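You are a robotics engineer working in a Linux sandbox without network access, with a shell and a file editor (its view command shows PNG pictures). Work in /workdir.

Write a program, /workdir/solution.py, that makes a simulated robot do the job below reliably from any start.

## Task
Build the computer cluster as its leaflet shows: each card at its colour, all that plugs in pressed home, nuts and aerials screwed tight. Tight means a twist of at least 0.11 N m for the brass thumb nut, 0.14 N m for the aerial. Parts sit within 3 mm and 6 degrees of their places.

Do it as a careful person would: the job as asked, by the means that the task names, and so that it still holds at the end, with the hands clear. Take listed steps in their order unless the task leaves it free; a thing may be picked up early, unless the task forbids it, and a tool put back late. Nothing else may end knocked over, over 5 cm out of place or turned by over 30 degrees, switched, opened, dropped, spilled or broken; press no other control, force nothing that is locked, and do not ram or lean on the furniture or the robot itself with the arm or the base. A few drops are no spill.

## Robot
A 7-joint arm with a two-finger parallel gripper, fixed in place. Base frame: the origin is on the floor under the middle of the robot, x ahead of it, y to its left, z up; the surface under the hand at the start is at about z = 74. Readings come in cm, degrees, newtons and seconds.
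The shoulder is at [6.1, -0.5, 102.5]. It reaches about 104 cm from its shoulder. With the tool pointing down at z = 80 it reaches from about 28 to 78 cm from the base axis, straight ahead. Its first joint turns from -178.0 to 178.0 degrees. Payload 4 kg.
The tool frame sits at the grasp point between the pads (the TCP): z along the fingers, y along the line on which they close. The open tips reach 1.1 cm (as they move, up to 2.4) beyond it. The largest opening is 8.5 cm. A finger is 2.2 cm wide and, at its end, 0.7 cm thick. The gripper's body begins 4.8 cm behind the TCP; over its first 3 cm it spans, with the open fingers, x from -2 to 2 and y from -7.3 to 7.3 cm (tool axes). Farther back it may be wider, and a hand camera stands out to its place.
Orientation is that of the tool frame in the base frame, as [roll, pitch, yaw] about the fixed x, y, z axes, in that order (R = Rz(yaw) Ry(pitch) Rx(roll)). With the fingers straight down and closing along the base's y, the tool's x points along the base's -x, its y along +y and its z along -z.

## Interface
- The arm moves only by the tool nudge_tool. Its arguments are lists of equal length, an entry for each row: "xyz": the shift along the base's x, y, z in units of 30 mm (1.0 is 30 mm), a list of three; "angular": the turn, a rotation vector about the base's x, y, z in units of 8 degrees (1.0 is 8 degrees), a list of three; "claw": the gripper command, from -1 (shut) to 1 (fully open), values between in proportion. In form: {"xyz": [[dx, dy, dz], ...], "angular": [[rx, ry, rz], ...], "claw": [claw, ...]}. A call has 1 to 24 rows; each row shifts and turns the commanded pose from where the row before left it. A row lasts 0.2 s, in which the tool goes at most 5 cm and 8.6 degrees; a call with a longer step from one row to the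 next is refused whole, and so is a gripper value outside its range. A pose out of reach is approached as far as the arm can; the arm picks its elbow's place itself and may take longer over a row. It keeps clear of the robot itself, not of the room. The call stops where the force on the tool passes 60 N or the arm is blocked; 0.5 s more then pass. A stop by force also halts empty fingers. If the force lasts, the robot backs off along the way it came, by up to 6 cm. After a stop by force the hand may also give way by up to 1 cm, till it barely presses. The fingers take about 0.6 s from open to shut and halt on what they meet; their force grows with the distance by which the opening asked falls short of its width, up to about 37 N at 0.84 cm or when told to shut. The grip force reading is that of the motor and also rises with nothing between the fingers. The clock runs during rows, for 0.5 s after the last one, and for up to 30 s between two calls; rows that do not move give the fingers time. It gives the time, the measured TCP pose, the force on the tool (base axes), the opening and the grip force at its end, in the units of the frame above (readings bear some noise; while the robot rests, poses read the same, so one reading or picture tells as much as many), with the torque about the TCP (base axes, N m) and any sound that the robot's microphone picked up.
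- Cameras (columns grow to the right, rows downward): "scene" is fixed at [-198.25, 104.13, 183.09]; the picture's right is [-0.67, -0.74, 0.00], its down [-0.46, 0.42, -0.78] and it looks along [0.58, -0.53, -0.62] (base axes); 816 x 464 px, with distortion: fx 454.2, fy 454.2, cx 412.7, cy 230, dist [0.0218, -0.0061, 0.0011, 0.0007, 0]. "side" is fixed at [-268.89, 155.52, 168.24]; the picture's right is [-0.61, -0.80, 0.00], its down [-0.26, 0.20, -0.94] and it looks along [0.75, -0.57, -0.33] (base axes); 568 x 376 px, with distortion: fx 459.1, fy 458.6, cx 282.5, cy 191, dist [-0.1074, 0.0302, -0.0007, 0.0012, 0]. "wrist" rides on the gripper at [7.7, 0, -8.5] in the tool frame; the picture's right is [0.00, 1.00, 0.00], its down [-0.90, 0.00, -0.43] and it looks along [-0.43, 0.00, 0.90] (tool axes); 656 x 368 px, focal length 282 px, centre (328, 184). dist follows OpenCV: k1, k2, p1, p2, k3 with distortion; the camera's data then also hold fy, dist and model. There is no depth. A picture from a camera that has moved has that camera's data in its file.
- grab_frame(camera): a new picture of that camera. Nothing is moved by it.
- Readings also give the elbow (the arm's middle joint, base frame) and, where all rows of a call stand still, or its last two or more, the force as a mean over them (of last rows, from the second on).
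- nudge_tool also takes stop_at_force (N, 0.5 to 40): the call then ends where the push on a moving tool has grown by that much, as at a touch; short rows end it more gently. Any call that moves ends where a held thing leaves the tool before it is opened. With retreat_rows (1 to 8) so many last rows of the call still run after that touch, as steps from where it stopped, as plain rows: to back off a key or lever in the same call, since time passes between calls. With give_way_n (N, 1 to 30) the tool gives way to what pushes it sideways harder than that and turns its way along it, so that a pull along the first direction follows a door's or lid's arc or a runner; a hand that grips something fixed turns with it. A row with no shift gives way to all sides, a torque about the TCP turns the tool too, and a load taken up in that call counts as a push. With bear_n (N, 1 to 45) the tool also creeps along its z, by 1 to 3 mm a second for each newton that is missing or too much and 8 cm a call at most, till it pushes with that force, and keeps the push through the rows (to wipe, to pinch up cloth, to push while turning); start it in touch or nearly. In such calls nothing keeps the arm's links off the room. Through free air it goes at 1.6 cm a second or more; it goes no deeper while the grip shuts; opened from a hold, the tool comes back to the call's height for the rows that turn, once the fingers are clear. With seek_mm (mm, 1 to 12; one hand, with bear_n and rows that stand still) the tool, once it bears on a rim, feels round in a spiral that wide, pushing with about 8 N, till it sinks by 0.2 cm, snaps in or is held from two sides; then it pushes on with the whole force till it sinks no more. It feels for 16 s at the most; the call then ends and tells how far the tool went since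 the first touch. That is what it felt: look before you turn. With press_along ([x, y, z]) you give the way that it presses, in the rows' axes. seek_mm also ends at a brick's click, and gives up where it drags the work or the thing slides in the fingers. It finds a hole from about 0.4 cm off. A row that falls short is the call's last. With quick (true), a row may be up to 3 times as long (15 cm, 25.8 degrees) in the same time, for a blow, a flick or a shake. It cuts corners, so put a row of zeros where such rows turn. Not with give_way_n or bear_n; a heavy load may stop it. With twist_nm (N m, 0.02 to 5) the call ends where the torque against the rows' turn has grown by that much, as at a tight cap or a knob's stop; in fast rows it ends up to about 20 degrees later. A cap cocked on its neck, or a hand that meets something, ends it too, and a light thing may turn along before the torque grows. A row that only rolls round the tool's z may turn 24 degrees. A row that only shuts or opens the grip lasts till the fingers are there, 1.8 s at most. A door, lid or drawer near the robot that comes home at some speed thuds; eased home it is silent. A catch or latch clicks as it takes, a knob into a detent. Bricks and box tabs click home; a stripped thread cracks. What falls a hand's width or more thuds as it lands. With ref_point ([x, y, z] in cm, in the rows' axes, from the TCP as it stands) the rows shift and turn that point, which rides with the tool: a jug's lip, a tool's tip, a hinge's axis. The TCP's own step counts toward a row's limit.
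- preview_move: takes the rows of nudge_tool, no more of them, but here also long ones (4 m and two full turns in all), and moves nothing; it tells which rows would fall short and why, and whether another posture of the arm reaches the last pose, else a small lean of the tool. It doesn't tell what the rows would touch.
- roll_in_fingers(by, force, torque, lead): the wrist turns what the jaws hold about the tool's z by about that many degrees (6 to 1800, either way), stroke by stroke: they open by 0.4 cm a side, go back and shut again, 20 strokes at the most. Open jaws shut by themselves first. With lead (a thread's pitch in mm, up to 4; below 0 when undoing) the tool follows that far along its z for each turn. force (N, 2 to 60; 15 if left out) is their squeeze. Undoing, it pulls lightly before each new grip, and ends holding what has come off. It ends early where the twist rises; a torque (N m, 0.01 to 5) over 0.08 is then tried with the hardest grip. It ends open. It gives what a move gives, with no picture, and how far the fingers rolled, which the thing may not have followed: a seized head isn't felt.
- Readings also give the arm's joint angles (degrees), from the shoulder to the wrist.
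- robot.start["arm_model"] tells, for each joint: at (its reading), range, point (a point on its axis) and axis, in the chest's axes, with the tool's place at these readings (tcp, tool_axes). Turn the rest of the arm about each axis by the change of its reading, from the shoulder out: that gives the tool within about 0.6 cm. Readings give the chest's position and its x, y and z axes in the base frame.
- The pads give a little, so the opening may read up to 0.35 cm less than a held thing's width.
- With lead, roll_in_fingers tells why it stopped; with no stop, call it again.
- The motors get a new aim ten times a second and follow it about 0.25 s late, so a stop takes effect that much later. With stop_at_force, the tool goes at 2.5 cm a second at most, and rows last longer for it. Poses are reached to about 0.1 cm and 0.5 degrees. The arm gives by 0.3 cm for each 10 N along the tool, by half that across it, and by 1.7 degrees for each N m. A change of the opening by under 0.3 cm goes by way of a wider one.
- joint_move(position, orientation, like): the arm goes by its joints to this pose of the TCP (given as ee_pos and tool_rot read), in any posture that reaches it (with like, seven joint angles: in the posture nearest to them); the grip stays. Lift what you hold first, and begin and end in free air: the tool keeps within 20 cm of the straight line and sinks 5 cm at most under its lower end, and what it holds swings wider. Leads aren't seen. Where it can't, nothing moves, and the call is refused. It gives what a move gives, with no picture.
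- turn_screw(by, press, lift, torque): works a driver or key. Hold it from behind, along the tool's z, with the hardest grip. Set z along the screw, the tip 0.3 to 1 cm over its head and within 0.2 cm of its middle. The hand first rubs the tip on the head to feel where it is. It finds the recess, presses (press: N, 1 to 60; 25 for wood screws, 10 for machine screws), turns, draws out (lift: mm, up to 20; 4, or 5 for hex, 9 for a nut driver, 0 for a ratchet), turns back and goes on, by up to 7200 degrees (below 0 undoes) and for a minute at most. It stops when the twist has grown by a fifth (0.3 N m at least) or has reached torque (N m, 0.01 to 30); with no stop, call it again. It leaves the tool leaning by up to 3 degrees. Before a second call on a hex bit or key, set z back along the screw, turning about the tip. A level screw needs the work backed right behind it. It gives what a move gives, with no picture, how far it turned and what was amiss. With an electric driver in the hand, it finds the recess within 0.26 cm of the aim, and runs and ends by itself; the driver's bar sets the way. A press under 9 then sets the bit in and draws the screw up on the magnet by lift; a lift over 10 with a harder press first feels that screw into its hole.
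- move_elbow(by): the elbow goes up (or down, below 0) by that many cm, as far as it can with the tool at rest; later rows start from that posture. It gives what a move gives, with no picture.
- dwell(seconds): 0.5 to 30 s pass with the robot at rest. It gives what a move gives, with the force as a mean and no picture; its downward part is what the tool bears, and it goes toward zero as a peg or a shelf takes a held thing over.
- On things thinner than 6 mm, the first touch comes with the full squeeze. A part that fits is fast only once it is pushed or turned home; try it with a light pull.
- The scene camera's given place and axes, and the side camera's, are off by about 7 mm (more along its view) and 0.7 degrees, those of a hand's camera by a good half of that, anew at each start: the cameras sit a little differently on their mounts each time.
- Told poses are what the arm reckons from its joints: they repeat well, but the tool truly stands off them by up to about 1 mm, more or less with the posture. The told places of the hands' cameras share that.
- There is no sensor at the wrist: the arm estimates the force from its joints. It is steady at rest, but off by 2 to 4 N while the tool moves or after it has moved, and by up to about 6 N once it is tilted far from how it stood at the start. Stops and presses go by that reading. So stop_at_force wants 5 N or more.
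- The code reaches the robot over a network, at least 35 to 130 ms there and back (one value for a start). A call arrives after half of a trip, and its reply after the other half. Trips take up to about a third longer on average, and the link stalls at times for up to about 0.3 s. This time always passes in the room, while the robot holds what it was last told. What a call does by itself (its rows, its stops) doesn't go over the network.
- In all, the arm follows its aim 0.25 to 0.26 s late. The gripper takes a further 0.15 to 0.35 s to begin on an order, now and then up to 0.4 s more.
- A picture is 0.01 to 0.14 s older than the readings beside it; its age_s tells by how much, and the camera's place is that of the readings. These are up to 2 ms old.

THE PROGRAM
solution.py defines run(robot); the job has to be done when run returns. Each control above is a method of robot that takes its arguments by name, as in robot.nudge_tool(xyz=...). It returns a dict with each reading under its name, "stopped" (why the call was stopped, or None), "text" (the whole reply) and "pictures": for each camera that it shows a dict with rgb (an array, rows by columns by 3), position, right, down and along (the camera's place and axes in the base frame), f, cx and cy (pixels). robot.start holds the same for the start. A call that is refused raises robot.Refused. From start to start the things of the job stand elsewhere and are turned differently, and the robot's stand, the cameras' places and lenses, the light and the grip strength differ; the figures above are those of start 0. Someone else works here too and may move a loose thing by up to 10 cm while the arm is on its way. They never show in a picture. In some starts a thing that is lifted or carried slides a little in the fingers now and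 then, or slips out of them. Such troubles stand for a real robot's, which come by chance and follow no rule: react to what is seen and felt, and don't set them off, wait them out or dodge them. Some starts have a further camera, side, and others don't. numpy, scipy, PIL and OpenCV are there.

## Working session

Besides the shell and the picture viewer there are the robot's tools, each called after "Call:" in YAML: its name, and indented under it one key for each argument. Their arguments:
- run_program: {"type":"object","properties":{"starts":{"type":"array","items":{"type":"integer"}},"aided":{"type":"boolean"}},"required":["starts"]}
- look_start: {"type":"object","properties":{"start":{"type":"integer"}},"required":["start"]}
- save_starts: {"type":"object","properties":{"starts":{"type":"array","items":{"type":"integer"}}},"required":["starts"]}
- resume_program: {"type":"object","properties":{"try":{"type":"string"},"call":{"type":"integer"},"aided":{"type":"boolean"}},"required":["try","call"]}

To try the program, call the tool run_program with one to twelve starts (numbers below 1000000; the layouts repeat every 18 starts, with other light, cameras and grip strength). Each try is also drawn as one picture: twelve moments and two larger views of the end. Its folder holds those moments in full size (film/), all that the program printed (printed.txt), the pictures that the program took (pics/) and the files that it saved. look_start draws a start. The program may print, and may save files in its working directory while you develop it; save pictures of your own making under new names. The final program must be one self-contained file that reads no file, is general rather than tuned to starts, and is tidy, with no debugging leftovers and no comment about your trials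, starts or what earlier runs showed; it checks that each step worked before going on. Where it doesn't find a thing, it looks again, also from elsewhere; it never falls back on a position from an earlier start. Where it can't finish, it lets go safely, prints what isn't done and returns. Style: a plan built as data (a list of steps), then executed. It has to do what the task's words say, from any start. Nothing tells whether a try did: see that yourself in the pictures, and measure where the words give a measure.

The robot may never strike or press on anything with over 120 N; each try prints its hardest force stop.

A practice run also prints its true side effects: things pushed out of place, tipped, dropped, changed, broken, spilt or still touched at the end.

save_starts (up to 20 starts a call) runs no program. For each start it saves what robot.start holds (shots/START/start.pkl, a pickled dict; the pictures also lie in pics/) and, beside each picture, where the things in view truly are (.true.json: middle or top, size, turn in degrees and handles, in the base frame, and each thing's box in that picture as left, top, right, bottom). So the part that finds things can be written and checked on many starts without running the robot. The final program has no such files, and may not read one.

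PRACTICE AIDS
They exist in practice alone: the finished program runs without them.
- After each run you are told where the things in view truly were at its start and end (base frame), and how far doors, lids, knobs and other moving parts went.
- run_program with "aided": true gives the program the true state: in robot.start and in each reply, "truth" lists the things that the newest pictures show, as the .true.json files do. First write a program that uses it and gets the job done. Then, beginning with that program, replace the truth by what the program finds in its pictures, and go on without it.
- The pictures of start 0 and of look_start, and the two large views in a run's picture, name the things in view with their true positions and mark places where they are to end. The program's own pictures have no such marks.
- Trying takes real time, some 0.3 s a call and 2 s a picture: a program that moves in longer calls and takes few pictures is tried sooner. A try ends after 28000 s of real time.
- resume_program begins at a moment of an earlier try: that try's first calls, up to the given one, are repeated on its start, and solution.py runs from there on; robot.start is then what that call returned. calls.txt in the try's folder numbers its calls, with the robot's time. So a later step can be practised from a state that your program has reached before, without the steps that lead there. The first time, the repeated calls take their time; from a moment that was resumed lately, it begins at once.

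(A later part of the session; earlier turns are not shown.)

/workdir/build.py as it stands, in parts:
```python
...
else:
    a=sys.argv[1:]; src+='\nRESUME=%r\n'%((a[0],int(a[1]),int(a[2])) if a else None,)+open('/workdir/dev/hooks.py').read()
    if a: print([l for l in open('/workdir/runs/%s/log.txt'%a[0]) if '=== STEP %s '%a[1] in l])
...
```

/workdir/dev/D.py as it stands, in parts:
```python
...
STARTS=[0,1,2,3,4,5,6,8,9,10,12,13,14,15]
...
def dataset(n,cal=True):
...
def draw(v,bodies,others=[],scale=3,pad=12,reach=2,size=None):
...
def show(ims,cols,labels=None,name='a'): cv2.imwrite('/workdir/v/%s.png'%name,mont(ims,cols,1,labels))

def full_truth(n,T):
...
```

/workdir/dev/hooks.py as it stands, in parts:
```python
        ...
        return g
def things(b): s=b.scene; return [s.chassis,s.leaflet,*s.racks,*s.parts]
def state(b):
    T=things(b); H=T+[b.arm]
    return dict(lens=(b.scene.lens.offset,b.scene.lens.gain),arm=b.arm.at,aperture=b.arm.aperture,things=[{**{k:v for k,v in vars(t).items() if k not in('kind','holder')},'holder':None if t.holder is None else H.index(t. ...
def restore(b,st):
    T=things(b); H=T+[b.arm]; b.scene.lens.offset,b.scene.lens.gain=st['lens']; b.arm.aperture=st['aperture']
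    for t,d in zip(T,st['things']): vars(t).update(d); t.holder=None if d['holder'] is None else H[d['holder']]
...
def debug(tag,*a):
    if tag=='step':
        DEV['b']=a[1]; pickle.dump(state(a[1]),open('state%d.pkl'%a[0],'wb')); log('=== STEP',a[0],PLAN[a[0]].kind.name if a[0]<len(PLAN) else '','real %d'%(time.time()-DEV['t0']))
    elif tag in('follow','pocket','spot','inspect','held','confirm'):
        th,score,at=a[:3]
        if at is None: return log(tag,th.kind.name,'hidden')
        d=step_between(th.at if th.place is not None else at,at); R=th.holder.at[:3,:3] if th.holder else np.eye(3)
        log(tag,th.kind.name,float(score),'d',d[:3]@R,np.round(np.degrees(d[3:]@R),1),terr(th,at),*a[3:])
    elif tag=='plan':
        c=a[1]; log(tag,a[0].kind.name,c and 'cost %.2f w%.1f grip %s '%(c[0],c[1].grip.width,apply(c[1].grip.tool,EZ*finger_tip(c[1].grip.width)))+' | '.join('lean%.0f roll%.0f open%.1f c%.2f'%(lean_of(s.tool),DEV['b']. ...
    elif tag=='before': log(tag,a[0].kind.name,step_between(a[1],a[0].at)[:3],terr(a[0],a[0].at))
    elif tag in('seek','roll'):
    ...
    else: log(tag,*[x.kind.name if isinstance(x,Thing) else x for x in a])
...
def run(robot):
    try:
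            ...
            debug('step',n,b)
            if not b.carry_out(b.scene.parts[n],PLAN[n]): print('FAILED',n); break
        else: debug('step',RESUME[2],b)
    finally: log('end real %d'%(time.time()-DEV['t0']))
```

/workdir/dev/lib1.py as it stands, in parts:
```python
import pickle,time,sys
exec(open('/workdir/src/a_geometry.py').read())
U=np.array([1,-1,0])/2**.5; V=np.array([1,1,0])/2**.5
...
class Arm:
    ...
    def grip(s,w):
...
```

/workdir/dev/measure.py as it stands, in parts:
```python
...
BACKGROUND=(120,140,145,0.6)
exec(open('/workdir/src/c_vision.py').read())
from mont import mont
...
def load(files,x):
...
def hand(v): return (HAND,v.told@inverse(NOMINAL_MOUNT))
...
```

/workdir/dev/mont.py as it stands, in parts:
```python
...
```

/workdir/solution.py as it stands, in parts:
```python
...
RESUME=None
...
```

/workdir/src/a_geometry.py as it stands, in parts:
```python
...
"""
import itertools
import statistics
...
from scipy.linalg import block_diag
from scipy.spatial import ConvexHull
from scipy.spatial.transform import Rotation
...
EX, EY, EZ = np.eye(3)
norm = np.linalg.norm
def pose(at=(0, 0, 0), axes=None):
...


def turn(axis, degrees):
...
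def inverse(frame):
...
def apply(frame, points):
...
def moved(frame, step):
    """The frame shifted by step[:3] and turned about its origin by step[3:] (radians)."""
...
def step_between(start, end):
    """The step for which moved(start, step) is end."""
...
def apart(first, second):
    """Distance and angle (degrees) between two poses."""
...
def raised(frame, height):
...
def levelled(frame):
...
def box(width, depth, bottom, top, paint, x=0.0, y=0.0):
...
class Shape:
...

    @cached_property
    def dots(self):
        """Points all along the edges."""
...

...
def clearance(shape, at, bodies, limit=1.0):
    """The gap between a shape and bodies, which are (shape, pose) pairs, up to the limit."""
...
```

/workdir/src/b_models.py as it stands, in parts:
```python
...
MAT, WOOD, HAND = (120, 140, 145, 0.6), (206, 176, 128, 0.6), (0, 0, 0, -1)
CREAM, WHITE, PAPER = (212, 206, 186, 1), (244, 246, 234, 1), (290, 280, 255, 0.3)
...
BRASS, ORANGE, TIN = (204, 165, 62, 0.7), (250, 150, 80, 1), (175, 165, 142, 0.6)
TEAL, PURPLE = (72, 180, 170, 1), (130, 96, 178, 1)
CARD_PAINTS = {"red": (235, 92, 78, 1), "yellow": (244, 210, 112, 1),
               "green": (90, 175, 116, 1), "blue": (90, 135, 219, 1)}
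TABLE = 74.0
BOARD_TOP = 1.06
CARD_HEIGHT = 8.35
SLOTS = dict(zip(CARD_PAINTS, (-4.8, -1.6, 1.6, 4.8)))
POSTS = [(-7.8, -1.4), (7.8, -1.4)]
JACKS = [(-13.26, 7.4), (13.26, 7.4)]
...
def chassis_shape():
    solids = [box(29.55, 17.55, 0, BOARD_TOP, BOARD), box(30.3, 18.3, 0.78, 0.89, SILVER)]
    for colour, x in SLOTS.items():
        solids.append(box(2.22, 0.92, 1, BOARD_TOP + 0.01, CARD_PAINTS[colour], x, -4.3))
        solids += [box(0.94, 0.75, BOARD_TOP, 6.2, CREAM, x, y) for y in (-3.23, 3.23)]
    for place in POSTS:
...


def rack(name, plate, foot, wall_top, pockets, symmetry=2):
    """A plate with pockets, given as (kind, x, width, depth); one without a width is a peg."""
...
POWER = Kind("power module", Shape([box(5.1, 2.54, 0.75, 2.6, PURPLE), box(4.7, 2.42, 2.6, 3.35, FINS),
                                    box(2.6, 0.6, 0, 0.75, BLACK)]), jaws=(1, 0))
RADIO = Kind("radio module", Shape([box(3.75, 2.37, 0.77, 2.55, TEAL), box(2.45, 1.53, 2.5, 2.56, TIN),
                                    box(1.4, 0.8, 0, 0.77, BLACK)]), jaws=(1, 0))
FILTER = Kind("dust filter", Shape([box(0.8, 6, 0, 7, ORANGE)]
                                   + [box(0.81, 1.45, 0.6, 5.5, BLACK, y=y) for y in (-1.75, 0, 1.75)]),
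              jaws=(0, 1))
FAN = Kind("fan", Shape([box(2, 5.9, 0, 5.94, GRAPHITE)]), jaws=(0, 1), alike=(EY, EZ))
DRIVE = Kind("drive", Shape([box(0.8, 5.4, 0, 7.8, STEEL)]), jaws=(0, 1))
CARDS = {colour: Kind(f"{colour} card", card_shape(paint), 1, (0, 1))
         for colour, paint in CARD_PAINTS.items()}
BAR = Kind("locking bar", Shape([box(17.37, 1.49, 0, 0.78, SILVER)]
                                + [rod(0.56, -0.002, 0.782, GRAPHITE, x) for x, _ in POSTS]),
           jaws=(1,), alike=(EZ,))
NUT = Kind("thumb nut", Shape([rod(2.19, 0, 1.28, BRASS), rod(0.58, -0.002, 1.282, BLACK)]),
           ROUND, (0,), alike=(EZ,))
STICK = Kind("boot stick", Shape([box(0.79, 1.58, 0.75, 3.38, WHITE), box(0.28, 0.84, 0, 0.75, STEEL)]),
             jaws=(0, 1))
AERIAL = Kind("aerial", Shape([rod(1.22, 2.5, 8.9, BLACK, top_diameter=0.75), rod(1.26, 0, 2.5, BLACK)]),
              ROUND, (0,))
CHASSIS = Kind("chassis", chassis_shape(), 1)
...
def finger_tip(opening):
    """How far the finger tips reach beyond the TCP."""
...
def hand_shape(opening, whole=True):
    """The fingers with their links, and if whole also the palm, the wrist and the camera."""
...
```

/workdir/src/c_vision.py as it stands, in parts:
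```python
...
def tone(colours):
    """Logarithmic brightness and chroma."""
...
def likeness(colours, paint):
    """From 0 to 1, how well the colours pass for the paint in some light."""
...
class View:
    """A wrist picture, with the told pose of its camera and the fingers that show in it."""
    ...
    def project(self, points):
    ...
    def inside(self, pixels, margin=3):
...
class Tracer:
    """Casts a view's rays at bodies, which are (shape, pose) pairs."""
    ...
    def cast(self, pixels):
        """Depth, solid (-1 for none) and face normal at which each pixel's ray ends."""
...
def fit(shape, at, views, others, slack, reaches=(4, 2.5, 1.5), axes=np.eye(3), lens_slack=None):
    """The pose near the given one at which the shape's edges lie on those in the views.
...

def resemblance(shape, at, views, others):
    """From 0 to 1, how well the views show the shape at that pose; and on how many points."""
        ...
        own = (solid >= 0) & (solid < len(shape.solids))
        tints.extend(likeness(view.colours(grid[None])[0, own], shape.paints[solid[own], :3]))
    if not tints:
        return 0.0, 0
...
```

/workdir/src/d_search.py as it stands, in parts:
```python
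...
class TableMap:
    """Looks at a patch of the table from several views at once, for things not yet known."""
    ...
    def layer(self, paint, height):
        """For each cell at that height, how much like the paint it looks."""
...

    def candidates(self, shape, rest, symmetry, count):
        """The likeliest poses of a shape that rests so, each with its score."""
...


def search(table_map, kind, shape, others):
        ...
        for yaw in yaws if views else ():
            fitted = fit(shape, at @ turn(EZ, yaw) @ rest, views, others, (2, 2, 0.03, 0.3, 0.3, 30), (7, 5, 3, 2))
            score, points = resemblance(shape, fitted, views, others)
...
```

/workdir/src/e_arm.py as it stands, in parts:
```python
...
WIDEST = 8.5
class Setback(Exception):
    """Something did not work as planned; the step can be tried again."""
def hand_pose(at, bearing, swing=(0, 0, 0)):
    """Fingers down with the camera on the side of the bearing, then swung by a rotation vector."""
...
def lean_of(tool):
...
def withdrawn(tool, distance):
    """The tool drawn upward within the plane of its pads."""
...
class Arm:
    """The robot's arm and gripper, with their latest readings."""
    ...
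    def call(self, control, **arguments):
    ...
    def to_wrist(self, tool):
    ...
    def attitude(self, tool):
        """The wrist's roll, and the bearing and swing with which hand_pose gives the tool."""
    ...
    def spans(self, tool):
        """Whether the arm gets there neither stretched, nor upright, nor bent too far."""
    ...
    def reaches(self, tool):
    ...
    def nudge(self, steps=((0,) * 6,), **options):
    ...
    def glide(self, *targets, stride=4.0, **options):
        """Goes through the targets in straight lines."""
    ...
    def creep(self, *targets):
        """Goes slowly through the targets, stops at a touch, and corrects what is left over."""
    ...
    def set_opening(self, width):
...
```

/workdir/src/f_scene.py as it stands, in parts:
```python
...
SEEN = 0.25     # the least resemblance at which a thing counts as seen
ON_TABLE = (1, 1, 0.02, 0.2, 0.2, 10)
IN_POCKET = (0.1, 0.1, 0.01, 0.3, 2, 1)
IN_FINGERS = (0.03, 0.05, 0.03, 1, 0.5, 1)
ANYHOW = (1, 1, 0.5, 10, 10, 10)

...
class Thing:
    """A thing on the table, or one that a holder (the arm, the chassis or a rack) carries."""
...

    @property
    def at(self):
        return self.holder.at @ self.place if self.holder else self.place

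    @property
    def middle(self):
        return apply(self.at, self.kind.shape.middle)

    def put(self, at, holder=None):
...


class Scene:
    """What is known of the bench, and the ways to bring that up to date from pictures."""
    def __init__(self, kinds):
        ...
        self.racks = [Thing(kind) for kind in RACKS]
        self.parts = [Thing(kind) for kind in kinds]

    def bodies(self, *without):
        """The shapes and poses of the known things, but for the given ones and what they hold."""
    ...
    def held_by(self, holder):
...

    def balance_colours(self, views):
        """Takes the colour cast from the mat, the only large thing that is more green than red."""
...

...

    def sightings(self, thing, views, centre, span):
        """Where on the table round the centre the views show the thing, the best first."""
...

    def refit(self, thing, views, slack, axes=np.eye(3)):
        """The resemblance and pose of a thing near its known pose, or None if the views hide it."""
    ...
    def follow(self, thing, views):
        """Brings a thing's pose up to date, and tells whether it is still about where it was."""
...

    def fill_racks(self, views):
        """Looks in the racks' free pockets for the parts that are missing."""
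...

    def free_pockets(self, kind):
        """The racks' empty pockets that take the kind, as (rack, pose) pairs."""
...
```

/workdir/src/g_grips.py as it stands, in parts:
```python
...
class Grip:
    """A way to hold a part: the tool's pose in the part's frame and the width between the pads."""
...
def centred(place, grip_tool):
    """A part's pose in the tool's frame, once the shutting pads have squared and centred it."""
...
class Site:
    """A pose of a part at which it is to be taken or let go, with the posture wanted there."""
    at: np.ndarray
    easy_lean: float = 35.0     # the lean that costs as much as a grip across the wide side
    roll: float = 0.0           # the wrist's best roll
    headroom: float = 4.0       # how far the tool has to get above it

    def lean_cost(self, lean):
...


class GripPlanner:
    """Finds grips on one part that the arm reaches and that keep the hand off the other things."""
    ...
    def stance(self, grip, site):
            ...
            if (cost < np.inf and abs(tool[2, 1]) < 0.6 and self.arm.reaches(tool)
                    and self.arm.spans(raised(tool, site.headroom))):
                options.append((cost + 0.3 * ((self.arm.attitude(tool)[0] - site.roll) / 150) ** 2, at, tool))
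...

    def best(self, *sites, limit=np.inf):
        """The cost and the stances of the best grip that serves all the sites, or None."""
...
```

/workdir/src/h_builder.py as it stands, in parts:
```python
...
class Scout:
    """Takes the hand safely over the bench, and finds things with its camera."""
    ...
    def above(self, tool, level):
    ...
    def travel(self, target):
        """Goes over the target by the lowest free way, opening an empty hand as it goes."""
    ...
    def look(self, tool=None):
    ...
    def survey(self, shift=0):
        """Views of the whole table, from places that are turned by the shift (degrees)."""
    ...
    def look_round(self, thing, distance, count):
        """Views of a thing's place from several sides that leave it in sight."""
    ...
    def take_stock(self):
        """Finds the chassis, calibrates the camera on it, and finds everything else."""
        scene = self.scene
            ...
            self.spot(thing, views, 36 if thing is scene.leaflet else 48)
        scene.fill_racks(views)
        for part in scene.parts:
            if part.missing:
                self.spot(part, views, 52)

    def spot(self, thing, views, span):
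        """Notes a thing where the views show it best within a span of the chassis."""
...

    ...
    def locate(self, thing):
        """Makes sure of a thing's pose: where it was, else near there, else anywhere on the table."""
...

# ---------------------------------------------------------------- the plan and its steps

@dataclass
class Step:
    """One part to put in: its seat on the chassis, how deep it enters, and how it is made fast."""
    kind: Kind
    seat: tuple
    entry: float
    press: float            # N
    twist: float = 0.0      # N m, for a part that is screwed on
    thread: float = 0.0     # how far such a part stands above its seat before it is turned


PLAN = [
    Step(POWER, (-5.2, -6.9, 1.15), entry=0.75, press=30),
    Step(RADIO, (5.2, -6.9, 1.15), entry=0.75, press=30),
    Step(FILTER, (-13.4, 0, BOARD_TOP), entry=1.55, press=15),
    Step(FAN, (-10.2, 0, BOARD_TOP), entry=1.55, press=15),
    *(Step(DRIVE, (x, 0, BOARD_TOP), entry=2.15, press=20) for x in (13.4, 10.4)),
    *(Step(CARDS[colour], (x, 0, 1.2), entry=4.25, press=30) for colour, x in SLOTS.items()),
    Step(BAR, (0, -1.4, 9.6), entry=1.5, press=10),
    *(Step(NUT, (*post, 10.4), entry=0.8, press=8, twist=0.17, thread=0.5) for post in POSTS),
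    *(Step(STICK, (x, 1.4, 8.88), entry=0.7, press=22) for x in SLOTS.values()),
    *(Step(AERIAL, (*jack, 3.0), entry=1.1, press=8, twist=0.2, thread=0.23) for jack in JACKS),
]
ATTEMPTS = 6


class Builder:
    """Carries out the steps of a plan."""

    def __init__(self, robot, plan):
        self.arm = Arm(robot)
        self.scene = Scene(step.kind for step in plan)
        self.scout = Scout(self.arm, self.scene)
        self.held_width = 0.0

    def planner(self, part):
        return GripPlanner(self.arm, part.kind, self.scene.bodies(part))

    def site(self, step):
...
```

```bash
cd /workdir && cat dev/D.py && ls dev runs/013_start8 | head -60
```

```text
import pickle,sys,types,time,glob,os
os.environ.setdefault('OMP_NUM_THREADS','1'); os.environ.setdefault('OPENBLAS_NUM_THREADS','1')
for f in sorted(glob.glob('/workdir/src/*.py')): exec(compile(open(f).read(),f,'exec'))
from mont import mont
U=np.array([1,-1,0])/2**.5; V=np.array([1,1,0])/2**.5
np.set_printoptions(suppress=True,linewidth=200,precision=3)
def uvz(u,v,z): return U*u+V*v+EZ*z
STARTS=[0,1,2,3,4,5,6,8,9,10,12,13,14,15]
NAMES={'cluster chassis':CHASSIS,'dust filter':FILTER,'cluster fan':FAN,'locking bar':BAR,'boot stick':STICK,'storage drive':DRIVE,'power module':POWER,'radio module':RADIO,'brass thumb nut':NUT,'aerial':AERIAL,**{c+' computer card':k for c,k in CARDS.items()}}
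def true_pose(t):
    k=NAMES[t['name']]; R=turn(EZ,t['yaw'])
    if 'card' in t['name']: R=R@turn(EY,2.7)
    if t['tilt']>80: R=R@turn(EX,90)
    return pose(t['centre'])@R@pose(-k.shape.middle if k is not CHASSIS else (0,0,-5.6))
def dataset(n,cal=True):
    S=pickle.load(open('/workdir/data/s%d.pkl'%n,'rb')); lens=Lens(); c=np.vstack([s['pictures']['wrist']['rgb'][::4,::4].reshape(-1,3) for s in S[:6]]).astype(np.float32); c=c[(c[:,1]>1.04*c[:,0])&(c[:,1]<1.35*c[:,0])&(c[:,1]>70)]; lens.gain=np.float32(MAT[:3])/np.median(c,0)
    if cal: lens.offset=pickle.load(open('/workdir/data/cal.pkl','rb'))[n][0]
    Vs=[]; T=[]
    for s in S:
        v=View(s['pictures']['wrist'],s['read']['grip_width'],lens); v.tag=s['tag']; v.truth=s['truth']; Vs.append(v)
        if v.tag in('survey','cal'):
            for t in s['truth']:
                if t['name'] in NAMES and not any(t['name']==q['name'] and norm(np.subtract(t['centre'],q['centre']))<1 for q in T): T.append(t)
    return Vs,[(NAMES[t['name']],true_pose(t)) for t in T]
def draw(v,bodies,others=[],scale=3,pad=12,reach=2,size=None):
    outs=[(Outline(v,s,a,bodies[:i]+bodies[i+1:]+others,3),a) for i,(s,a) in enumerate(bodies)]
    px=[v.project(apply(at,o.points)) for o,at in outs]; allp=np.vstack(px)
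    if not len(allp): return np.zeros((10,10,3),np.uint8)
    lo=np.maximum(allp.min(0)-pad,0).astype(int); hi=(allp.max(0)+pad).astype(int); crop=v.rgb[lo[1]:hi[1],lo[0]:hi[0],::-1]
    if size: scale=min(size[0]/crop.shape[1],size[1]/crop.shape[0])
    im=cv2.resize(crop,None,fx=scale,fy=scale,interpolation=cv2.INTER_CUBIC); im=(255*(im/255.)**0.75).astype(np.uint8)
    for (o,at),p in zip(outs,px):
        off,w=o.match(at,reach)
        for q,a,b in zip(p,off,w): cv2.circle(im,tuple(np.round(((q-lo+.5)*scale-.5)*16).astype(int).tolist()),14,(0,255,0) if b>0 and abs(a)<.7 else (255,0,255),-1,cv2.LINE_AA,4)
    return np.ascontiguousarray(im[::-1,::-1])
def show(ims,cols,labels=None,name='a'): cv2.imwrite('/workdir/v/%s.png'%name,mont(ims,cols,1,labels))

def full_truth(n,T):
    cal=pickle.load(open('/workdir/data/cal.pkl','rb')); tr=[a for k,a in T if k is CHASSIS][0]; T=[(k,pose(cal[n][1][:3,3]-tr[:3,3])@a) for k,a in T]
    f=[a for k,a in T if k is FILTER][0]; f=pose(np.r_[f[:2,3],74])@turn(EZ,-45)
    return T+[(RACKS[k],f@pose((x-29.3,y-8.58,0))) for k,(x,y) in enumerate(((-26.53,6.53),(26.5,8.58),(-26.53,-13),(31,-1.98),(26.5,-13.03)))]
def err(k,a,T):
    L=[(norm(apply(a,k.shape.middle)-apply(b,k.shape.middle)),min(apart(a@t,b)[1] for t in k.twins(2))) for q,b in T if q is k]
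    return min(L) if L else (-1,-1)
dev:
D.py
ba.py
cal11.pkl
hand.py
hooks.py
lib0.py
lib1.py
m_chassis.py
m_joint.py
m_parts.py
measure.py
mont.py
ortho.py
par_chassis.pkl
t1.py
t2.py
t3.py
t4.py
t5.py
t6.py
t7.py
t8.py
x11.npy
x11b.npy

runs/013_start8:
calls.txt
film
film.png
log.txt
pics
printed.txt
solution.py
state0.pkl
state1.pkl
state10.pkl
state11.pkl
state12.pkl
state13.pkl
state14.pkl
state15.pkl
state16.pkl
state17.pkl
state18.pkl
state2.pkl
state3.pkl
state4.pkl
state5.pkl
state6.pkl
state7.pkl
state8.pkl
state9.pkl
views.pkl
```

```bash
cd /workdir && cat >> dev/D.py <<'EOF'

class FakeArm:
    at=None
def load_run(name):
    L=[]
    with open('/workdir/runs/%s/views.pkl'%name,'rb') as f:
        while True:
            try: L.append(pickle.load(f))
            except EOFError: return L
KIT=[POWER,RADIO,FILTER,FAN,DRIVE,DRIVE,*CARDS.values(),BAR,NUT,NUT,*[STICK]*4,AERIAL,AERIAL]
def scene_of(st):
    s=Scene(KIT); arm=FakeArm(); arm.at=st['arm']; T=[s.chassis,s.leaflet,*s.racks,*s.parts]; H=T+[arm]; s.lens.offset,s.lens.gain=st['lens']
    for t,d in zip(T,st['things']): vars(t).update(d); t.holder=None if d['holder'] is None else H[d['holder']]
    s.arm=arm; return s
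def view_of(rec,lens):
    p=dict(rec['p']); p['rgb']=cv2.imdecode(p['rgb'],1); v=View(p,rec['w'],lens); v.truth=rec['truth']; return v
EOF
cat > dev/u1.py <<'EOF'
from D import *
L=load_run('013_start8'); ims=[];lab=[]
for p,i in ((22,1),(28,1),(82,12),(84,13),(18,0),(38,3),(49,6),(68,10)):
    s=scene_of(L[p]['state']); v=view_of(L[p],s.lens); t=s.parts[i]
    ims.append(draw(v,[(t.kind.shape,t.at)],s.bodies(t),size=(330,300),pad=30)); lab.append(str(p))
show(ims,4,lab)
EOF
cd dev && rm -f ../v/a.png && python u1.py
```

```text
(no output)
```

View /workdir/v/a.png

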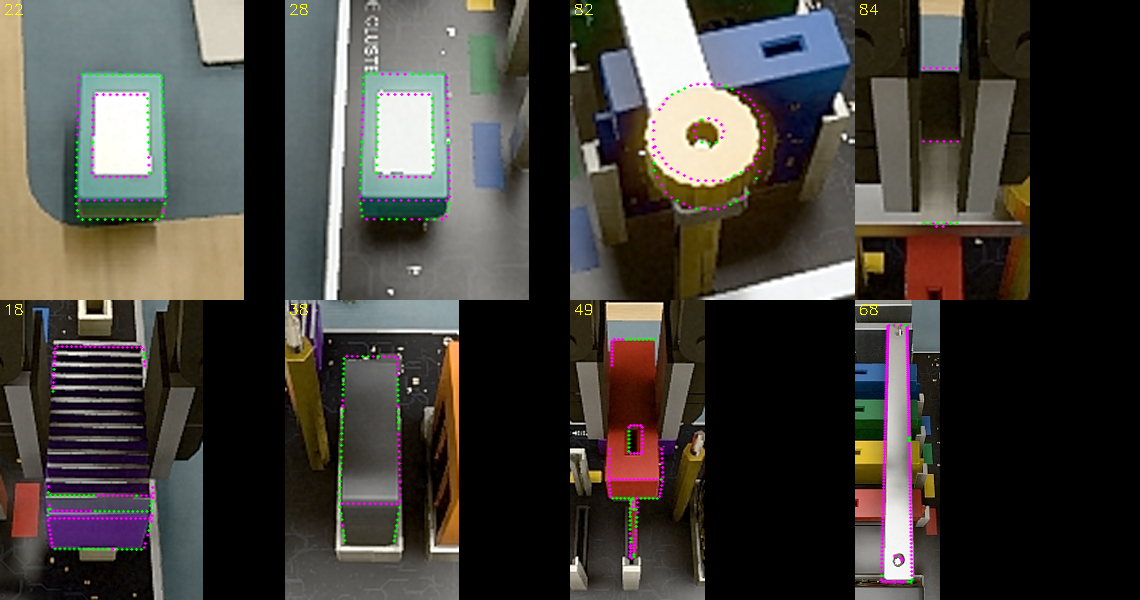

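```bash
cd /workdir && cp -r src /tmp/src_v1 && python - <<'EOF'
import re
def sub(f,a,b,n=1):
    s=open(f).read(); assert s.count(a)>=1,(f,a); s=s.replace(a,b) if n==0 else s.replace(a,b,n); open(f,'w').write(s)
# models
f='src/b_models.py'
sub(f,'TEAL, PURPLE = (72, 180, 170, 1), (130, 96, 178, 1)','TEAL, PURPLE, LABEL = (72, 180, 170, 1), (130, 96, 178, 1), (165, 155, 130, 0.3)')
sub(f,'SLOTS = dict(zip(CARD_PAINTS, (-4.8, -1.6, 1.6, 4.8)))','SLOTS = (-4.8, -1.6, 1.6, 4.8)\nLABEL_Y, RAIL_Y, RAIL_TOP = -4.3, 3.23, 6.2')
sub(f,'''    for colour, x in SLOTS.items():
        solids.append(box(2.22, 0.92, 1, BOARD_TOP + 0.01, CARD_PAINTS[colour], x, -4.3))
        solids += [box(0.94, 0.75, BOARD_TOP, 6.2, CREAM, x, y) for y in (-3.23, 3.23)]''','''    for x in SLOTS:
        solids.append(box(2.22, 0.92, 1, BOARD_TOP + 0.01, LABEL, x, LABEL_Y))
        solids += [box(0.94, 0.75, BOARD_TOP, RAIL_TOP, CREAM, x, y) for y in (-RAIL_Y, RAIL_Y)]''')
sub(f,'''    @cached_property
    def rests(self):''','''    @property
    def stands(self):
        """Whether its foot is wide enough to leave it upright on the table."""
        corners = self.shape.corners.reshape(-1, 3)
        return np.ptp(corners[corners[:, 2] < 0.01, :2], axis=0).min() > 0.13 * self.shape.high[2]

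    @cached_property
    def rests(self):''')
# vision
f='src/c_vision.py'
sub(f,'''        tints.extend(likeness(view.colours(grid[None])[0, own], shape.paints[solid[own], :3]))
''','''        colours, paints = view.colours(grid[None])[0, own], shape.paints[solid[own]]
        glaring = (paints[:, 3] < 1) & ((colours / view.lens.gain).max(1) > 240)
        tints.extend(np.maximum(likeness(colours, paints[:, :3]), 0.6 * (glaring | any_colour)))
''')
sub(f,'def resemblance(shape, at, views, others):','def resemblance(shape, at, views, others, any_colour=False):')
f='src/d_search.py'
sub(f,'(2, 2, 0.03, 0.3, 0.3, 30)','(2, 2, 0.01, 0.03, 0.03, 30)')
sub(f,'''    def candidates(self,''','''    def clear_spots(self):
        """Every cell's place, and how far the bare table or mat shows round it."""
        bare = np.maximum(self.layer(MAT, TABLE), self.layer(WOOD, TABLE))
        room = cv2.distanceTransform(cv2.medianBlur(np.uint8(bare > 0.2), 5), cv2.DIST_L2, 3)
        cells = np.indices(self.size).T.reshape(-1, 2)
        return self.low + cells * self.CELL, room.ravel() * self.CELL

    def candidates(self,''')
f='src/f_scene.py'
sub(f,'ON_TABLE = (1, 1, 0.02, 0.2, 0.2, 10)','ON_TABLE = (1, 1, 0.01, 0.03, 0.03, 10)')
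sub(f,'IN_FINGERS = (0.03, 0.05, 0.03, 1, 0.5, 1)','IN_FINGERS = (0.03, 0.05, 0.03, 1, 0.5, 1)\nSLID = (1, 0.05, 1, 1, 10, 1)')
sub(f,'''    def sightings(self,''','''    def read_labels(self, views):
        """For each colour of card, the slot whose label has that colour."""
        shown = []
        for x in SLOTS:
            label = apply(self.chassis.at, [(x, LABEL_Y, BOARD_TOP + 0.01)])
            colours = []
            for view in views:
                pixel, tracer = view.project(label), Tracer(view, self.bodies())
                if view.inside(pixel)[0] and tuple(tracer.paints[tracer.cast(pixel)[1][0]]) == LABEL:
                    colours.append(view.colours(pixel[None])[0, 0])
            if not colours:
                raise Setback("a slot's label could not be seen")
            shown.append(tone(np.median(colours, 0))[1])
        hues = {colour: tone(np.array(paint[:3]))[1] for colour, paint in CARD_PAINTS.items()}
        order = min(itertools.permutations(hues),
                    key=lambda colours: norm(np.array([hues[colour] for colour in colours]) - shown))
        return dict(zip(order, SLOTS))

    def sightings(self,''')
sub(f,'''    def fill_racks(self,''','''    def follow_in_fingers(self, part, view):
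        """Brings a held part's pose up to date, and tells whether it has slid."""
        shape, others, axes = part.kind.shape, self.bodies(part), part.holder.at[:3, :3]

        def tried(start, slack, reaches):
            at = fit(shape, start, [view], others, slack, reaches, axes)
            return resemblance(shape, at, [view], others, any_colour=True)[0], at

        kept, unmoved = tried(part.at, IN_FINGERS, (3, 2, 1.5))
        score, at = max((tried(raised(part.at, -drop), SLID, (10, 7, 5, 3, 2, 1.5)) for drop in (0, 0.5, 1)),
                        key=lambda entry: entry[0])
        debug("held", part, score, at, kept)
        if score < max(kept + 0.15, SEEN):
            return False
        part.put(at @ inverse(unmoved) @ part.at, part.holder)
        return True

    def fill_racks(self,''')
f='src/g_grips.py'
sub(f,'''    """A pose of a part at which it is to be taken or let go, with the posture wanted there."""
    at: np.ndarray
    easy_lean: float = 35.0     # the lean that costs as much as a grip across the wide side
    roll: float = 0.0           # the wrist's best roll
    headroom: float = 4.0       # how far the tool has to get above it
''','''    """A place at which a part is to be taken or let go, with the posture wanted there."""
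    place: np.ndarray           # the part's pose, in the holder's frame if there is one
    holder: Thing = None
    entry: float = 1.0          # how deep the part enters
    easy_lean: float = 35.0     # the lean that costs as much as a grip across the wide side
    roll: float = 0.0           # the wrist's best roll

    @property
    def at(self):
        return self.holder.at @ self.place if self.holder else self.place
''')
sub(f,'raised(tool, site.headroom)','raised(tool, site.entry + 2.5)')
EOF
python - <<'EOF'
s=open('/workdir/src/h_builder.py').read()
i=s.index('# ---------------------------------------------------------------- the plan and its steps')
open('/workdir/src/h_scout.py','w').write(s[:i].rstrip()+'\n')
import os; os.remove('/workdir/src/h_builder.py')
open('/workdir/src/i_builder.py','w').write('''
# ---------------------------------------------------------------- the plan

PITCH = 0.08    # of the threads


@dataclass
class Step:
    """One part to put in: its seat on the chassis, how deep it enters, and how it is made fast."""
    kind: Kind
    seat: tuple
    entry: float
    plug_force: float = 0.0     # N, for a part that plugs in
    twist: float = 0.0          # N m, for a part that is screwed on
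    turns: int = 0              # of its thread

    @property
    def top(self):
        """The middle of the seated part's top."""
        return self.seat + EZ * self.kind.shape.high[2]


def make_plan(slots):
    """The leaflet's steps in their order, given the slot for each colour of card."""
    return [
        Step(POWER, (-5.2, -6.9, 1.15), entry=0.75, plug_force=30),
        Step(RADIO, (5.2, -6.9, 1.15), entry=0.75, plug_force=30),
        Step(FILTER, (-13.4, 0, BOARD_TOP), entry=1.55),
        Step(FAN, (-10.2, 0, BOARD_TOP), entry=1.55),
        *(Step(DRIVE, (x, 0, BOARD_TOP), entry=2.15, plug_force=20) for x in (13.4, 10.4)),
        *(Step(CARDS[colour], (x, 0, 1.2), entry=4.25, plug_force=30) for colour, x in slots.items()),
        Step(BAR, (0, -1.4, 9.6), entry=1.4),
        *(Step(NUT, (*post, 10.4), entry=0.6, twist=0.17, turns=6) for post in POSTS),
        *(Step(STICK, (x, 1.4, 8.8), entry=0.75, plug_force=22) for x in SLOTS),
        *(Step(AERIAL, (*jack, 3.0), entry=0.8, twist=0.2, turns=3) for jack in JACKS),
    ]


# ---------------------------------------------------------------- carrying it out

ATTEMPTS = 8
TOUCH = 8       # N


class Builder:
    """Carries out the steps of a plan."""

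    def __init__(self, robot, plan):
        self.arm = Arm(robot)
        self.scene = Scene(step.kind for step in plan)
        self.scout = Scout(self.arm, self.scene)
        self.held_width = 0.0

    def planner(self, part):
        return GripPlanner(self.arm, part.kind, self.scene.bodies(part))

    def seat(self, step):
        """Where the part is let go: in its seat, or on the start of its thread."""
        place = raised(pose(step.seat), step.turns * PITCH)
        return Site(place, self.scene.chassis, step.entry, easy_lean=20, roll=80 if step.twist else 0)

    def upright_over(self, point, bearings, opening, *without):
        """A free, upright pose with the finger tips at a point of the chassis, or None."""
        arm, others = self.arm, self.scene.bodies(*without)
        tools = [self.scene.chassis.at @ hand_pose(point + EZ * finger_tip(opening), bearing) for bearing in bearings]
        free = [tool for tool in tools if arm.reaches(raised(tool, 2))
                and clearance(hand_shape(opening), tool, others) > 0.3]
        return min(free, key=lambda tool: abs(arm.attitude(tool)[0] - arm.attitude(arm.at)[0]), default=None)

    def bring_within_reach(self, plan):
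        """Slides the chassis a little by its rails, if an upright hand does not reach all its seats."""
        arm, chassis = self.arm, self.scene.chassis
        tools = [hand_pose(step.top + EZ * (0 if step.twist else 4.5), 0) for step in plan]
        others = self.scene.bodies(chassis)
        room = clearance(CHASSIS.shape, chassis.at, others, 3)
        shifts, turns = np.arange(-3, 3.1, 0.5), np.radians(np.arange(-12, 13, 2))
        moves = [(x, y, 0, 0, 0, yaw) for x in shifts for y in shifts for yaw in turns if np.hypot(x, y) < 3.1]
        places = (moved(chassis.at, move) for move in sorted(moves, key=lambda move: norm([*move[:2], 20 * move[5]])))
        goal = next((at for at in places if all(arm.spans(at @ tool) for tool in tools)
                     and clearance(CHASSIS.shape, at, others, 3) >= room), chassis.at)
        debug("reach", step_between(chassis.at, goal))
        tool = self.upright_over(np.array([SLOTS[1], 0, RAIL_TOP - 0.5]), (0, 180), WIDEST)
        if tool is None or np.allclose(goal, chassis.at):
            return
        self.scout.travel(raised(tool, 2))
        arm.creep(raised(tool, 2), tool)
        arm.set_opening(0)
        try:
            arm.glide(goal @ inverse(chassis.at) @ arm.at, stride=0.3, stop_at_force=30)
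        finally:
            self.let_go(WIDEST)
            chassis.put(goal)
        self.scout.locate(chassis)

    def pick(self, part, stance):
        """Grips a part as the stance says, after a last look at it, and lifts it clear."""
        arm, scene = self.arm, self.scene
        view = self.scout.look(withdrawn(stance.tool, 5))
        for other in scene.held_by(part.holder) if part.holder in scene.racks else ():
            if other is not part and norm(other.middle - part.middle) < 5:
                scene.follow(other, [view])
        if not scene.follow(part, [view]) or apart(part.at @ stance.grip.tool, stance.tool)[0] > 1:
            self.scout.locate(part)
            raise Setback("it was not where it had been seen")
        tool = part.at @ stance.grip.tool
        if part.holder:
            tool = pose(tool[:3, 3], (levelled(part.at) @ stance.grip.tool)[:3, :3])
        arm.set_opening(stance.opening)
        arm.creep(withdrawn(tool, 4), tool)
        place = inverse(arm.at) @ part.at
        arm.set_opening(0)
        debug("gripped", part, stance.grip.width, arm.opening)
        if not -0.4 < arm.opening - stance.grip.width < 0.3:
            self.let_go(stance.opening)
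            self.scout.locate(part)
            raise Setback("the fingers did not close on it as they should")
        between = centred(place, stance.grip.tool)
        upright = pose(part.at[:3, 3] - apply(arm.at, between[:3, 3])) @ arm.at if part.holder else arm.at
        part.place, part.holder, self.held_width = between, arm, arm.opening
        arm.glide(upright, raised(upright, 3), stride=0.8)

    def let_go(self, opening):
        self.arm.set_opening(opening)
        for part in self.scene.held_by(self.arm):
            part.put(part.at)
            part.quality = 0
        self.arm.glide(withdrawn(self.arm.at, 4), stride=1.5)

    def stopovers(self, part):
        """The sites at which a part can be put down on its way: upright ones, and ones where it lies."""
        spot = self.scout.clear_spot(part)
        upright, *lying = [[Site(spot @ turn(EZ, yaw) @ rest) for yaw in range(0, 360, 45)]
                           for rest in part.kind.rests]
        pockets = [Site(inverse(holder.at) @ at, holder, 1.3) for holder, at in self.scene.free_pockets(part.kind)]
        return upright * part.kind.stands + pockets, sum(lying, [])

    def fetch(self, part, goal):
        """Picks a part up, and gives the site to take it to: the goal, or one at which to grip it anew."""
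        if part.missing or not (part.holder or part.quality):
            self.scout.locate(part)
        planner, start = self.planner(part), Site(levelled(part.at) if part.holder else part.at)

        def destinations():
            yield goal
            upright, lying = self.stopovers(part)
            yield from upright
            yield from (site for site in lying if any(planner.best(site, onward) for onward in [goal, *upright]))

        for site in destinations():
            if chosen := planner.best(start, site):
                debug("plan", part, chosen, site is goal)
                part.put(part.at @ inverse(start.at) @ chosen[1].at, part.holder)
                self.pick(part, chosen[1])
                return site
        part.quality = 0
        raise Setback("no grip was found for it")

    def put_in(self, part, site, plug_force=0, search=3):
        """Brings the held part over a site, feels it in and lets go; tells whether it snapped home."""
        arm, scene = self.arm, self.scene
        stance = self.planner(part).stance(Grip(inverse(part.place), self.held_width), site)
        if not stance:
            raise Setback("it cannot be put there as it is held")
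        twin = inverse(site.at) @ stance.at
        self.scout.travel(raised(stance.tool, site.entry + 2.5))
        for rise in (1.8, 0.7):
            view = self.scout.look()
            scene.follow_in_fingers(part, view)
            if site.holder and (not scene.follow(site.holder, [view]) or apart(site.at @ twin, stance.at)[0] > 1):
                self.scout.locate(site.holder)
                raise Setback(f"the {site.holder.kind.name} was not where it had been seen")
            arm.creep(raised(site.at @ twin @ inverse(part.place), site.entry + rise))
        debug("before", part, site.at)
        heard = arm.nudge(bear_n=TOUCH, press_along=[0, 0, -1]).get("heard")
        debug("seek", part, (part.at - site.at)[:3, 3], arm.reply)
        if plug_force or site.holder and (part.at - site.at)[2, 3] > site.entry / 2:
            heard = arm.nudge(bear_n=plug_force or TOUCH, seek_mm=search, press_along=[0, 0, -1]).get("heard") or heard
            debug("seek", part, (part.at - site.at)[:3, 3], arm.reply)
        snapped = "snap" in str(heard)
        if site.holder and not snapped and (part.at - site.at)[2, 3] > site.entry / 2:
            arm.glide(raised(arm.at, 1.5), stride=1)
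            raise Setback("it did not go in")
        self.let_go(stance.opening)
        part.put(site.at @ twin, site.holder)
        return snapped

    def confirm(self, part):
        """Checks by sight that a part is in its place on the chassis."""
        scene, view = self.scene, self.scout.look(self.arm.at)
        if not scene.follow(scene.chassis, [view]):
            self.scout.locate(scene.chassis)
        if not scene.shows(part, [view]) and not scene.shows(part, self.scout.look_round(part, 20, 2)):
            part.put(part.at)
            part.missing = True
            raise Setback("it is not in its place")

    def press_down(self, part, step):
        """Presses on a part with the shut fingers, and feels by its height that it is home."""
        arm = self.arm
        tool = self.upright_over(step.top + EZ, range(0, 360, 45), 0, part)
        if tool is None:
            raise Setback("there is no room to press on it")
        self.scout.travel(raised(tool, 3))
        arm.set_opening(0)
        arm.glide(raised(tool, 2))
        arm.nudge(bear_n=step.plug_force or TOUCH)
        excess = arm.at[2, 3] + 1 - tool[2, 3]
        debug("pressed", part, excess, arm.reply.get("heard"), arm.reply["contact_force"])
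        arm.glide(raised(arm.at, 3), stride=1.5)
        if abs(excess) > 0.3:
            part.put(raised(part.at, excess))
            raise Setback("it does not sit at its height")

    def tighten(self, part, step):
        """Screws on a part that stands on its thread, till the twist is reached."""
        arm = self.arm
        chosen = self.planner(part).best(Site(part.at, entry=-1, easy_lean=0.1, roll=80))
        if not chosen or lean_of(chosen[1].tool) > 2:
            raise Setback("the upright hand does not get to it")
        stance = chosen[1]
        self.scout.travel(withdrawn(stance.tool, 4))
        arm.set_opening(stance.opening)
        arm.creep(withdrawn(stance.tool, 1.5), stance.tool)
        turns, tight = 0, False
        while not tight and turns < step.turns + 4 and arm.opening > stance.grip.width - 0.4:
            arm.creep(raised(stance.tool, -PITCH * min(turns, step.turns)))
            reply = arm.call("roll_in_fingers", by=480, torque=step.twist, lead=10 * PITCH)
            debug("roll", part, step_between(stance.tool, arm.at)[:3], reply)
            turns += max(reply["fingers rolled"], 60) / 360
            tight = "torque asked" in str(reply["stopped"])
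        self.let_go(stance.opening)
        if not tight:
            part.put(part.at)
            raise Setback("it did not come tight")
        part.place = pose(step.seat)

    def attempt(self, part, step, failures):
        arm, seat, snapped = self.arm, self.seat(step), False
        while part.holder is not self.scene.chassis:
            site = seat if part.holder is arm else self.fetch(part, seat)
            if site is not seat:
                self.put_in(part, site)
                raise Setback("it has to be gripped anew")
            snapped = self.put_in(part, seat, step.plug_force, search=min(3 + 2 * failures, 7))
        self.confirm(part)
        if step.twist:
            self.tighten(part, step)
        elif not snapped:
            self.press_down(part, step)

    def put_aside(self):
        """Puts down what the fingers hold, on a clear spot or in its rack."""
        for part in self.scene.held_by(self.arm):
            for site in sum(self.stopovers(part), []):
                with contextlib.suppress(Setback):
                    if part.holder is self.arm:
                        self.put_in(part, site)
                self.check_hold()

    def check_hold(self):
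        """Notes a part that has left the fingers as missing below the hand."""
        for part in self.scene.held_by(self.arm):
            self.arm.nudge()
            if abs(self.arm.opening - self.held_width) > 0.4:
                part.put(pose([*part.middle[:2], TABLE]))
                part.missing = True

    def carry_out(self, step):
        """Does a step, trying again and in other ways where it does not work."""
        scene = self.scene
        part = min((part for part in scene.parts if part.kind is step.kind and part.holder is not scene.chassis),
                   key=lambda part: part.missing)
        for failures in range(ATTEMPTS):
            try:
                if failures in (3, 6):
                    self.put_aside()
                    self.scout.take_stock_again()
                return self.attempt(part, step, failures)
            except Setback as setback:
                print(f"{part.kind.name}: {setback}")
                debug("SETBACK", part, setback)
                self.check_hold()
        raise Setback(f"the {part.kind.name} could not be put in")

    def stand_clear(self):
        with contextlib.suppress(Setback):
            self.put_aside()
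        with contextlib.suppress(Setback):
            self.scout.travel(self.scout.above(self.arm.at, TABLE + 25))


def run(robot):
    plan = make_plan(dict(zip(CARDS, SLOTS)))
    builder = Builder(robot, plan)
    try:
        plan = make_plan(builder.scout.take_stock())
        debug("step", 0, builder)
        with contextlib.suppress(Setback):
            builder.bring_within_reach(plan)
        while plan:
            debug("step", 19 - len(plan), builder)
            builder.carry_out(plan[0])
            plan.pop(0)
        print("The cluster is built.")
    except Setback as setback:
        print(f"Stopped, as {setback}. Not done:", ", ".join(step.kind.name for step in plan))
    builder.stand_clear()
''')
EOF
python - <<'EOF'
def sub(f,a,b,n=1):
    s=open(f).read(); assert s.count(a)>=1,(f,a); s=s.replace(a,b) if n==0 else s.replace(a,b,n); open(f,'w').write(s)
f='/workdir/src/h_scout.py'
sub(f,'''        """Finds the chassis, calibrates the camera on it, and finds everything else."""''','''        """Finds the chassis, calibrates the camera on it, finds all else, and gives the slots' colours."""''')
sub(f,'''        scene.fill_racks(views)
        for part in scene.parts:
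            if part.missing:
                self.spot(part, views, 52)

''','''        self.spot_parts(views)
        return scene.read_labels(views)

    def take_stock_again(self):
        """Finds the chassis and the loose parts anew, as any of them may have been moved."""
        scene = self.scene
        self.locate(scene.chassis)
        views = self.survey()
        for part in scene.parts:
            if part.holder is None or part.holder in scene.racks:
                part.place, part.holder, part.missing, part.quality = part.at, None, True, 0
        self.spot_parts(views)

    def spot_parts(self, views):
        self.scene.fill_racks(views)
        for part in self.scene.parts:
            if part.missing:
                self.spot(part, views, 52)

    def clear_spot(self, part):
        """A place on the bare table, near a part, with room for the hand and in easy reach."""
        scene, centre = self.scene, self.scene.chassis.middle[:2]
        spots, room = TableMap(self.survey(), scene.bodies(self.arm), centre - 45, centre + 45).clear_spots()
        merits = (np.minimum(room, 12) - 0.5 * abs(norm(spots - self.arm.shoulder[:2], axis=1) - 48)
                  - 0.03 * norm(spots - part.middle[:2], axis=1))
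        return pose([*spots[merits.argmax()], TABLE])

''')
f='/workdir/src/f_scene.py'
sub(f,'''    def follow_in_fingers(self,''','''    def shows(self, part, views):
        """Whether the views show a part in the place that it is thought to have."""
        score, at = self.refit(part, views, IN_POCKET, part.at[:3, :3]) or (0, None)
        debug("confirm", part, score, at)
        return score > SEEN and norm(apply(at, part.kind.shape.middle) - part.middle) < 0.5

    def follow_in_fingers(self,''')
sub('/workdir/src/a_geometry.py','import itertools','import contextlib\nimport itertools')
f='/workdir/dev/hooks.py'
sub(f,"def things(b)","PLAN=make_plan(dict(zip(CARDS, SLOTS)))\ndef things(b)")
sub(f,"s.opening,s.cost) for s in c[1:]))","s.opening,s.cost) for s in c[1:]),*a[2:])")
sub(f,"""            if not b.carry_out(b.scene.parts[n],PLAN[n]): print('FAILED',n); break
        else: debug('step',RESUME[2],b)""","""            if n==0: b.bring_within_reach(PLAN)
            try: b.carry_out(PLAN[n])
            except Setback as e: print('FAILED',n,e); break
        else: debug('step',RESUME[2],b)
        b.stand_clear()""")
EOF
cd /workdir && python build.py
```

```text
1714 lines
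```

```bash
cd /workdir && cat > dev/ed.py <<'EOF'
def sub(f,a,b,n=1):
    import glob
    f=glob.glob('/workdir/src/%s*.py'%f)[0] if len(f)==1 else f
    s=open(f).read(); assert s.count(a)>=1,(f,a); s=s.replace(a,b) if n==0 else s.replace(a,b,n); open(f,'w').write(s)
def between(f,a,b,new):
    import glob
    f=glob.glob('/workdir/src/%s*.py'%f)[0] if len(f)==1 else f
    s=open(f).read(); i=s.index(a); j=s.index(b,i+1) if b else len(s); open(f,'w').write(s[:i]+new+s[j:])
EOF
cd dev && python - <<'EOF'
from ed import *
between('d','    def clear_spots(self)','    def candidates(','''    def clear_spots(self):
        """Places on the table, each with its distance from the table's edge and from unknown things."""
        bare = np.maximum(self.layer(MAT, TABLE), self.layer(WOOD, TABLE))
        room = cv2.distanceTransform(cv2.medianBlur(np.uint8(bare > 0.12), 5), cv2.DIST_L2, 3)
        cells = np.indices(self.size).T[::4, ::4].reshape(-1, 2)
        return self.low + cells * self.CELL, room[::4, ::4].ravel() * self.CELL

''')
between('h','    def spot_parts(self','    def spot(self','''    def spot_parts(self, views):
        scene, centre = self.scene, self.scene.chassis.middle[:2]
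        scene.fill_racks(views)
        for part in scene.parts:
            if part.missing:
                self.spot(part, views, 52)
        scene.clear_spots = TableMap(views, scene.bodies(), centre - 45, centre + 45).clear_spots()

''')
sub('f','''        self.parts = [Thing(kind) for kind in kinds]
''','''        self.parts = [Thing(kind) for kind in kinds]
        self.clear_spots = None
''')
sub('f','''    def balance_colours(''','''    def clear_spot(self, part, shoulder):
        """A place for a part on the bare table, with room for the hand and in easy reach."""
        spots, room = self.clear_spots
        known = np.vstack([apply(at, shape.dots) for shape, at in self.bodies(part)])
        room = np.minimum(room, KDTree(known[:, :2]).query(spots)[0])
        merits = (np.minimum(room, 12) - 0.3 * abs(norm(spots - shoulder[:2], axis=1) - 48)
                  - 0.08 * norm(spots - self.chassis.middle[:2], axis=1))
        return pose([*spots[merits.argmax()], TABLE])

    def balance_colours(''')
sub('a','import ConvexHull','import ConvexHull, KDTree')
sub('i','spot = self.scout.clear_spot(part)','spot = self.scene.clear_spot(part, self.arm.shoulder)')
between('i','    def attempt(self','    def put_aside(','''    def attempt(self, part, step, failures):
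        seat, snapped = self.seat(step), False
        for _ in range(4):
            if part.holder is self.scene.chassis:
                break
            if part.holder is self.arm and not self.stance_for(part, seat):
                self.put_aside()
            site = seat if part.holder is self.arm else self.fetch(part, seat)
            snapped = self.put_in(part, site, step.plug_force * (site is seat), min(3 + 2 * failures, 7))
        else:
            raise Setback("it could not be turned upright")
        self.confirm(part)
        if step.twist:
            self.tighten(part, step)
        elif not snapped:
            self.press_down(part, step)

''')
sub('i','''    def put_in(self''','''    def stance_for(self, part, site):
        return self.planner(part).stance(Grip(inverse(part.place), self.held_width), site)

    def put_in(self''')
sub('i','''        stance = self.planner(part).stance(Grip(inverse(part.place), self.held_width), site)
        if not''','''        stance = self.stance_for(part, site)
        if not''')
sub('/workdir/dev/hooks.py',"return dict(lens=","return dict(clear=b.scene.clear_spots if full else None,lens=")
sub('/workdir/dev/hooks.py',"def state(b):","def state(b,full=False):")
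sub('/workdir/dev/hooks.py',"pickle.dump(state(a[1]),","pickle.dump(state(a[1],True),")
sub('/workdir/dev/hooks.py',"b.arm.aperture=st['aperture']","b.arm.aperture=st['aperture']; b.scene.clear_spots=st.get('clear')")
EOF
cat > u2.py <<'EOF'
from D import *
class R:
    def __init__(s,n): s.start=pickle.load(open('/workdir/shots/%d/start.pkl'%n,'rb'))
def debug(*a): 
    if a[0]=='reach': print('   reach',a[1][:2],np.degrees(a[1][5])); raise StopIteration
plan=make_plan(dict(zip(CARDS,SLOTS)))
for n in STARTS:
    Vs,T=dataset(n); T=full_truth(n,T); Vs=[v for v in Vs if v.tag in('survey','cal')]
    b=Builder(R(n),plan); s=b.scene; s.lens=Vs[0].lens
    for k,a in T:
        for t in [s.chassis,*s.racks,*s.parts]:
            if t.kind is k and t.missing: t.put(a); break
    c=s.chassis.middle[:2]; t0=time.time()
    s.clear_spots=TableMap(Vs,s.bodies(),c-45,c+45).clear_spots(); sp=s.clear_spot(s.parts[0],b.arm.shoulder)
    known=np.vstack([apply(at, shape.dots) for shape, at in s.bodies(s.parts[0])])
    print(n,list(s.read_labels(Vs)),'spot',apply(inverse(s.chassis.at),sp[:3,3])[:2].round(1),'r %.0f'%norm(sp[:2,3]-b.arm.shoulder[:2]),'room %.1f'%norm(known[:,:2]-sp[:2,3],axis=1).min(),'%.1fs'%(time.time()-t0),
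      'spans',np.round([norm(b.arm.to_wrist(s.chassis.at@hand_pose(st.top+EZ*(0 if st.twist else 4.5),0))) for st in (plan[2],plan[4],plan[17],plan[18])],1))
    t0=time.time()
    try: b.bring_within_reach(plan)
    except StopIteration: print('   %.1fs'%(time.time()-t0))
print(b.arm.upper_arm+b.arm.forearm,b.arm.hand_length,[(k.name,k.stands,len(k.rests)) for k in set(KIT)])
EOF
python u2.py | grep -v "reach \[0. 0.\] -\?0.0" | grep -v "   0.0s"
```

```text
0 ['red', 'yellow', 'green', 'blue'] spot [ -4.7 -19.9] r 42 room 10.8 0.3s spans [65.  56.6 71.1 63.4]Traceback (most recent call last):
  File "/workdir/dev/u2.py", line 19, in <module>
    try: b.bring_within_reach(plan)
         ~~~~~~~~~~~~~~~~~~~~^^^^^^
  File "/workdir/src/i_builder.py", line 81, in bring_within_reach
    debug("reach", step_between(chassis.at, goal))
    ^^^^^
NameError: name 'debug' is not defined
```

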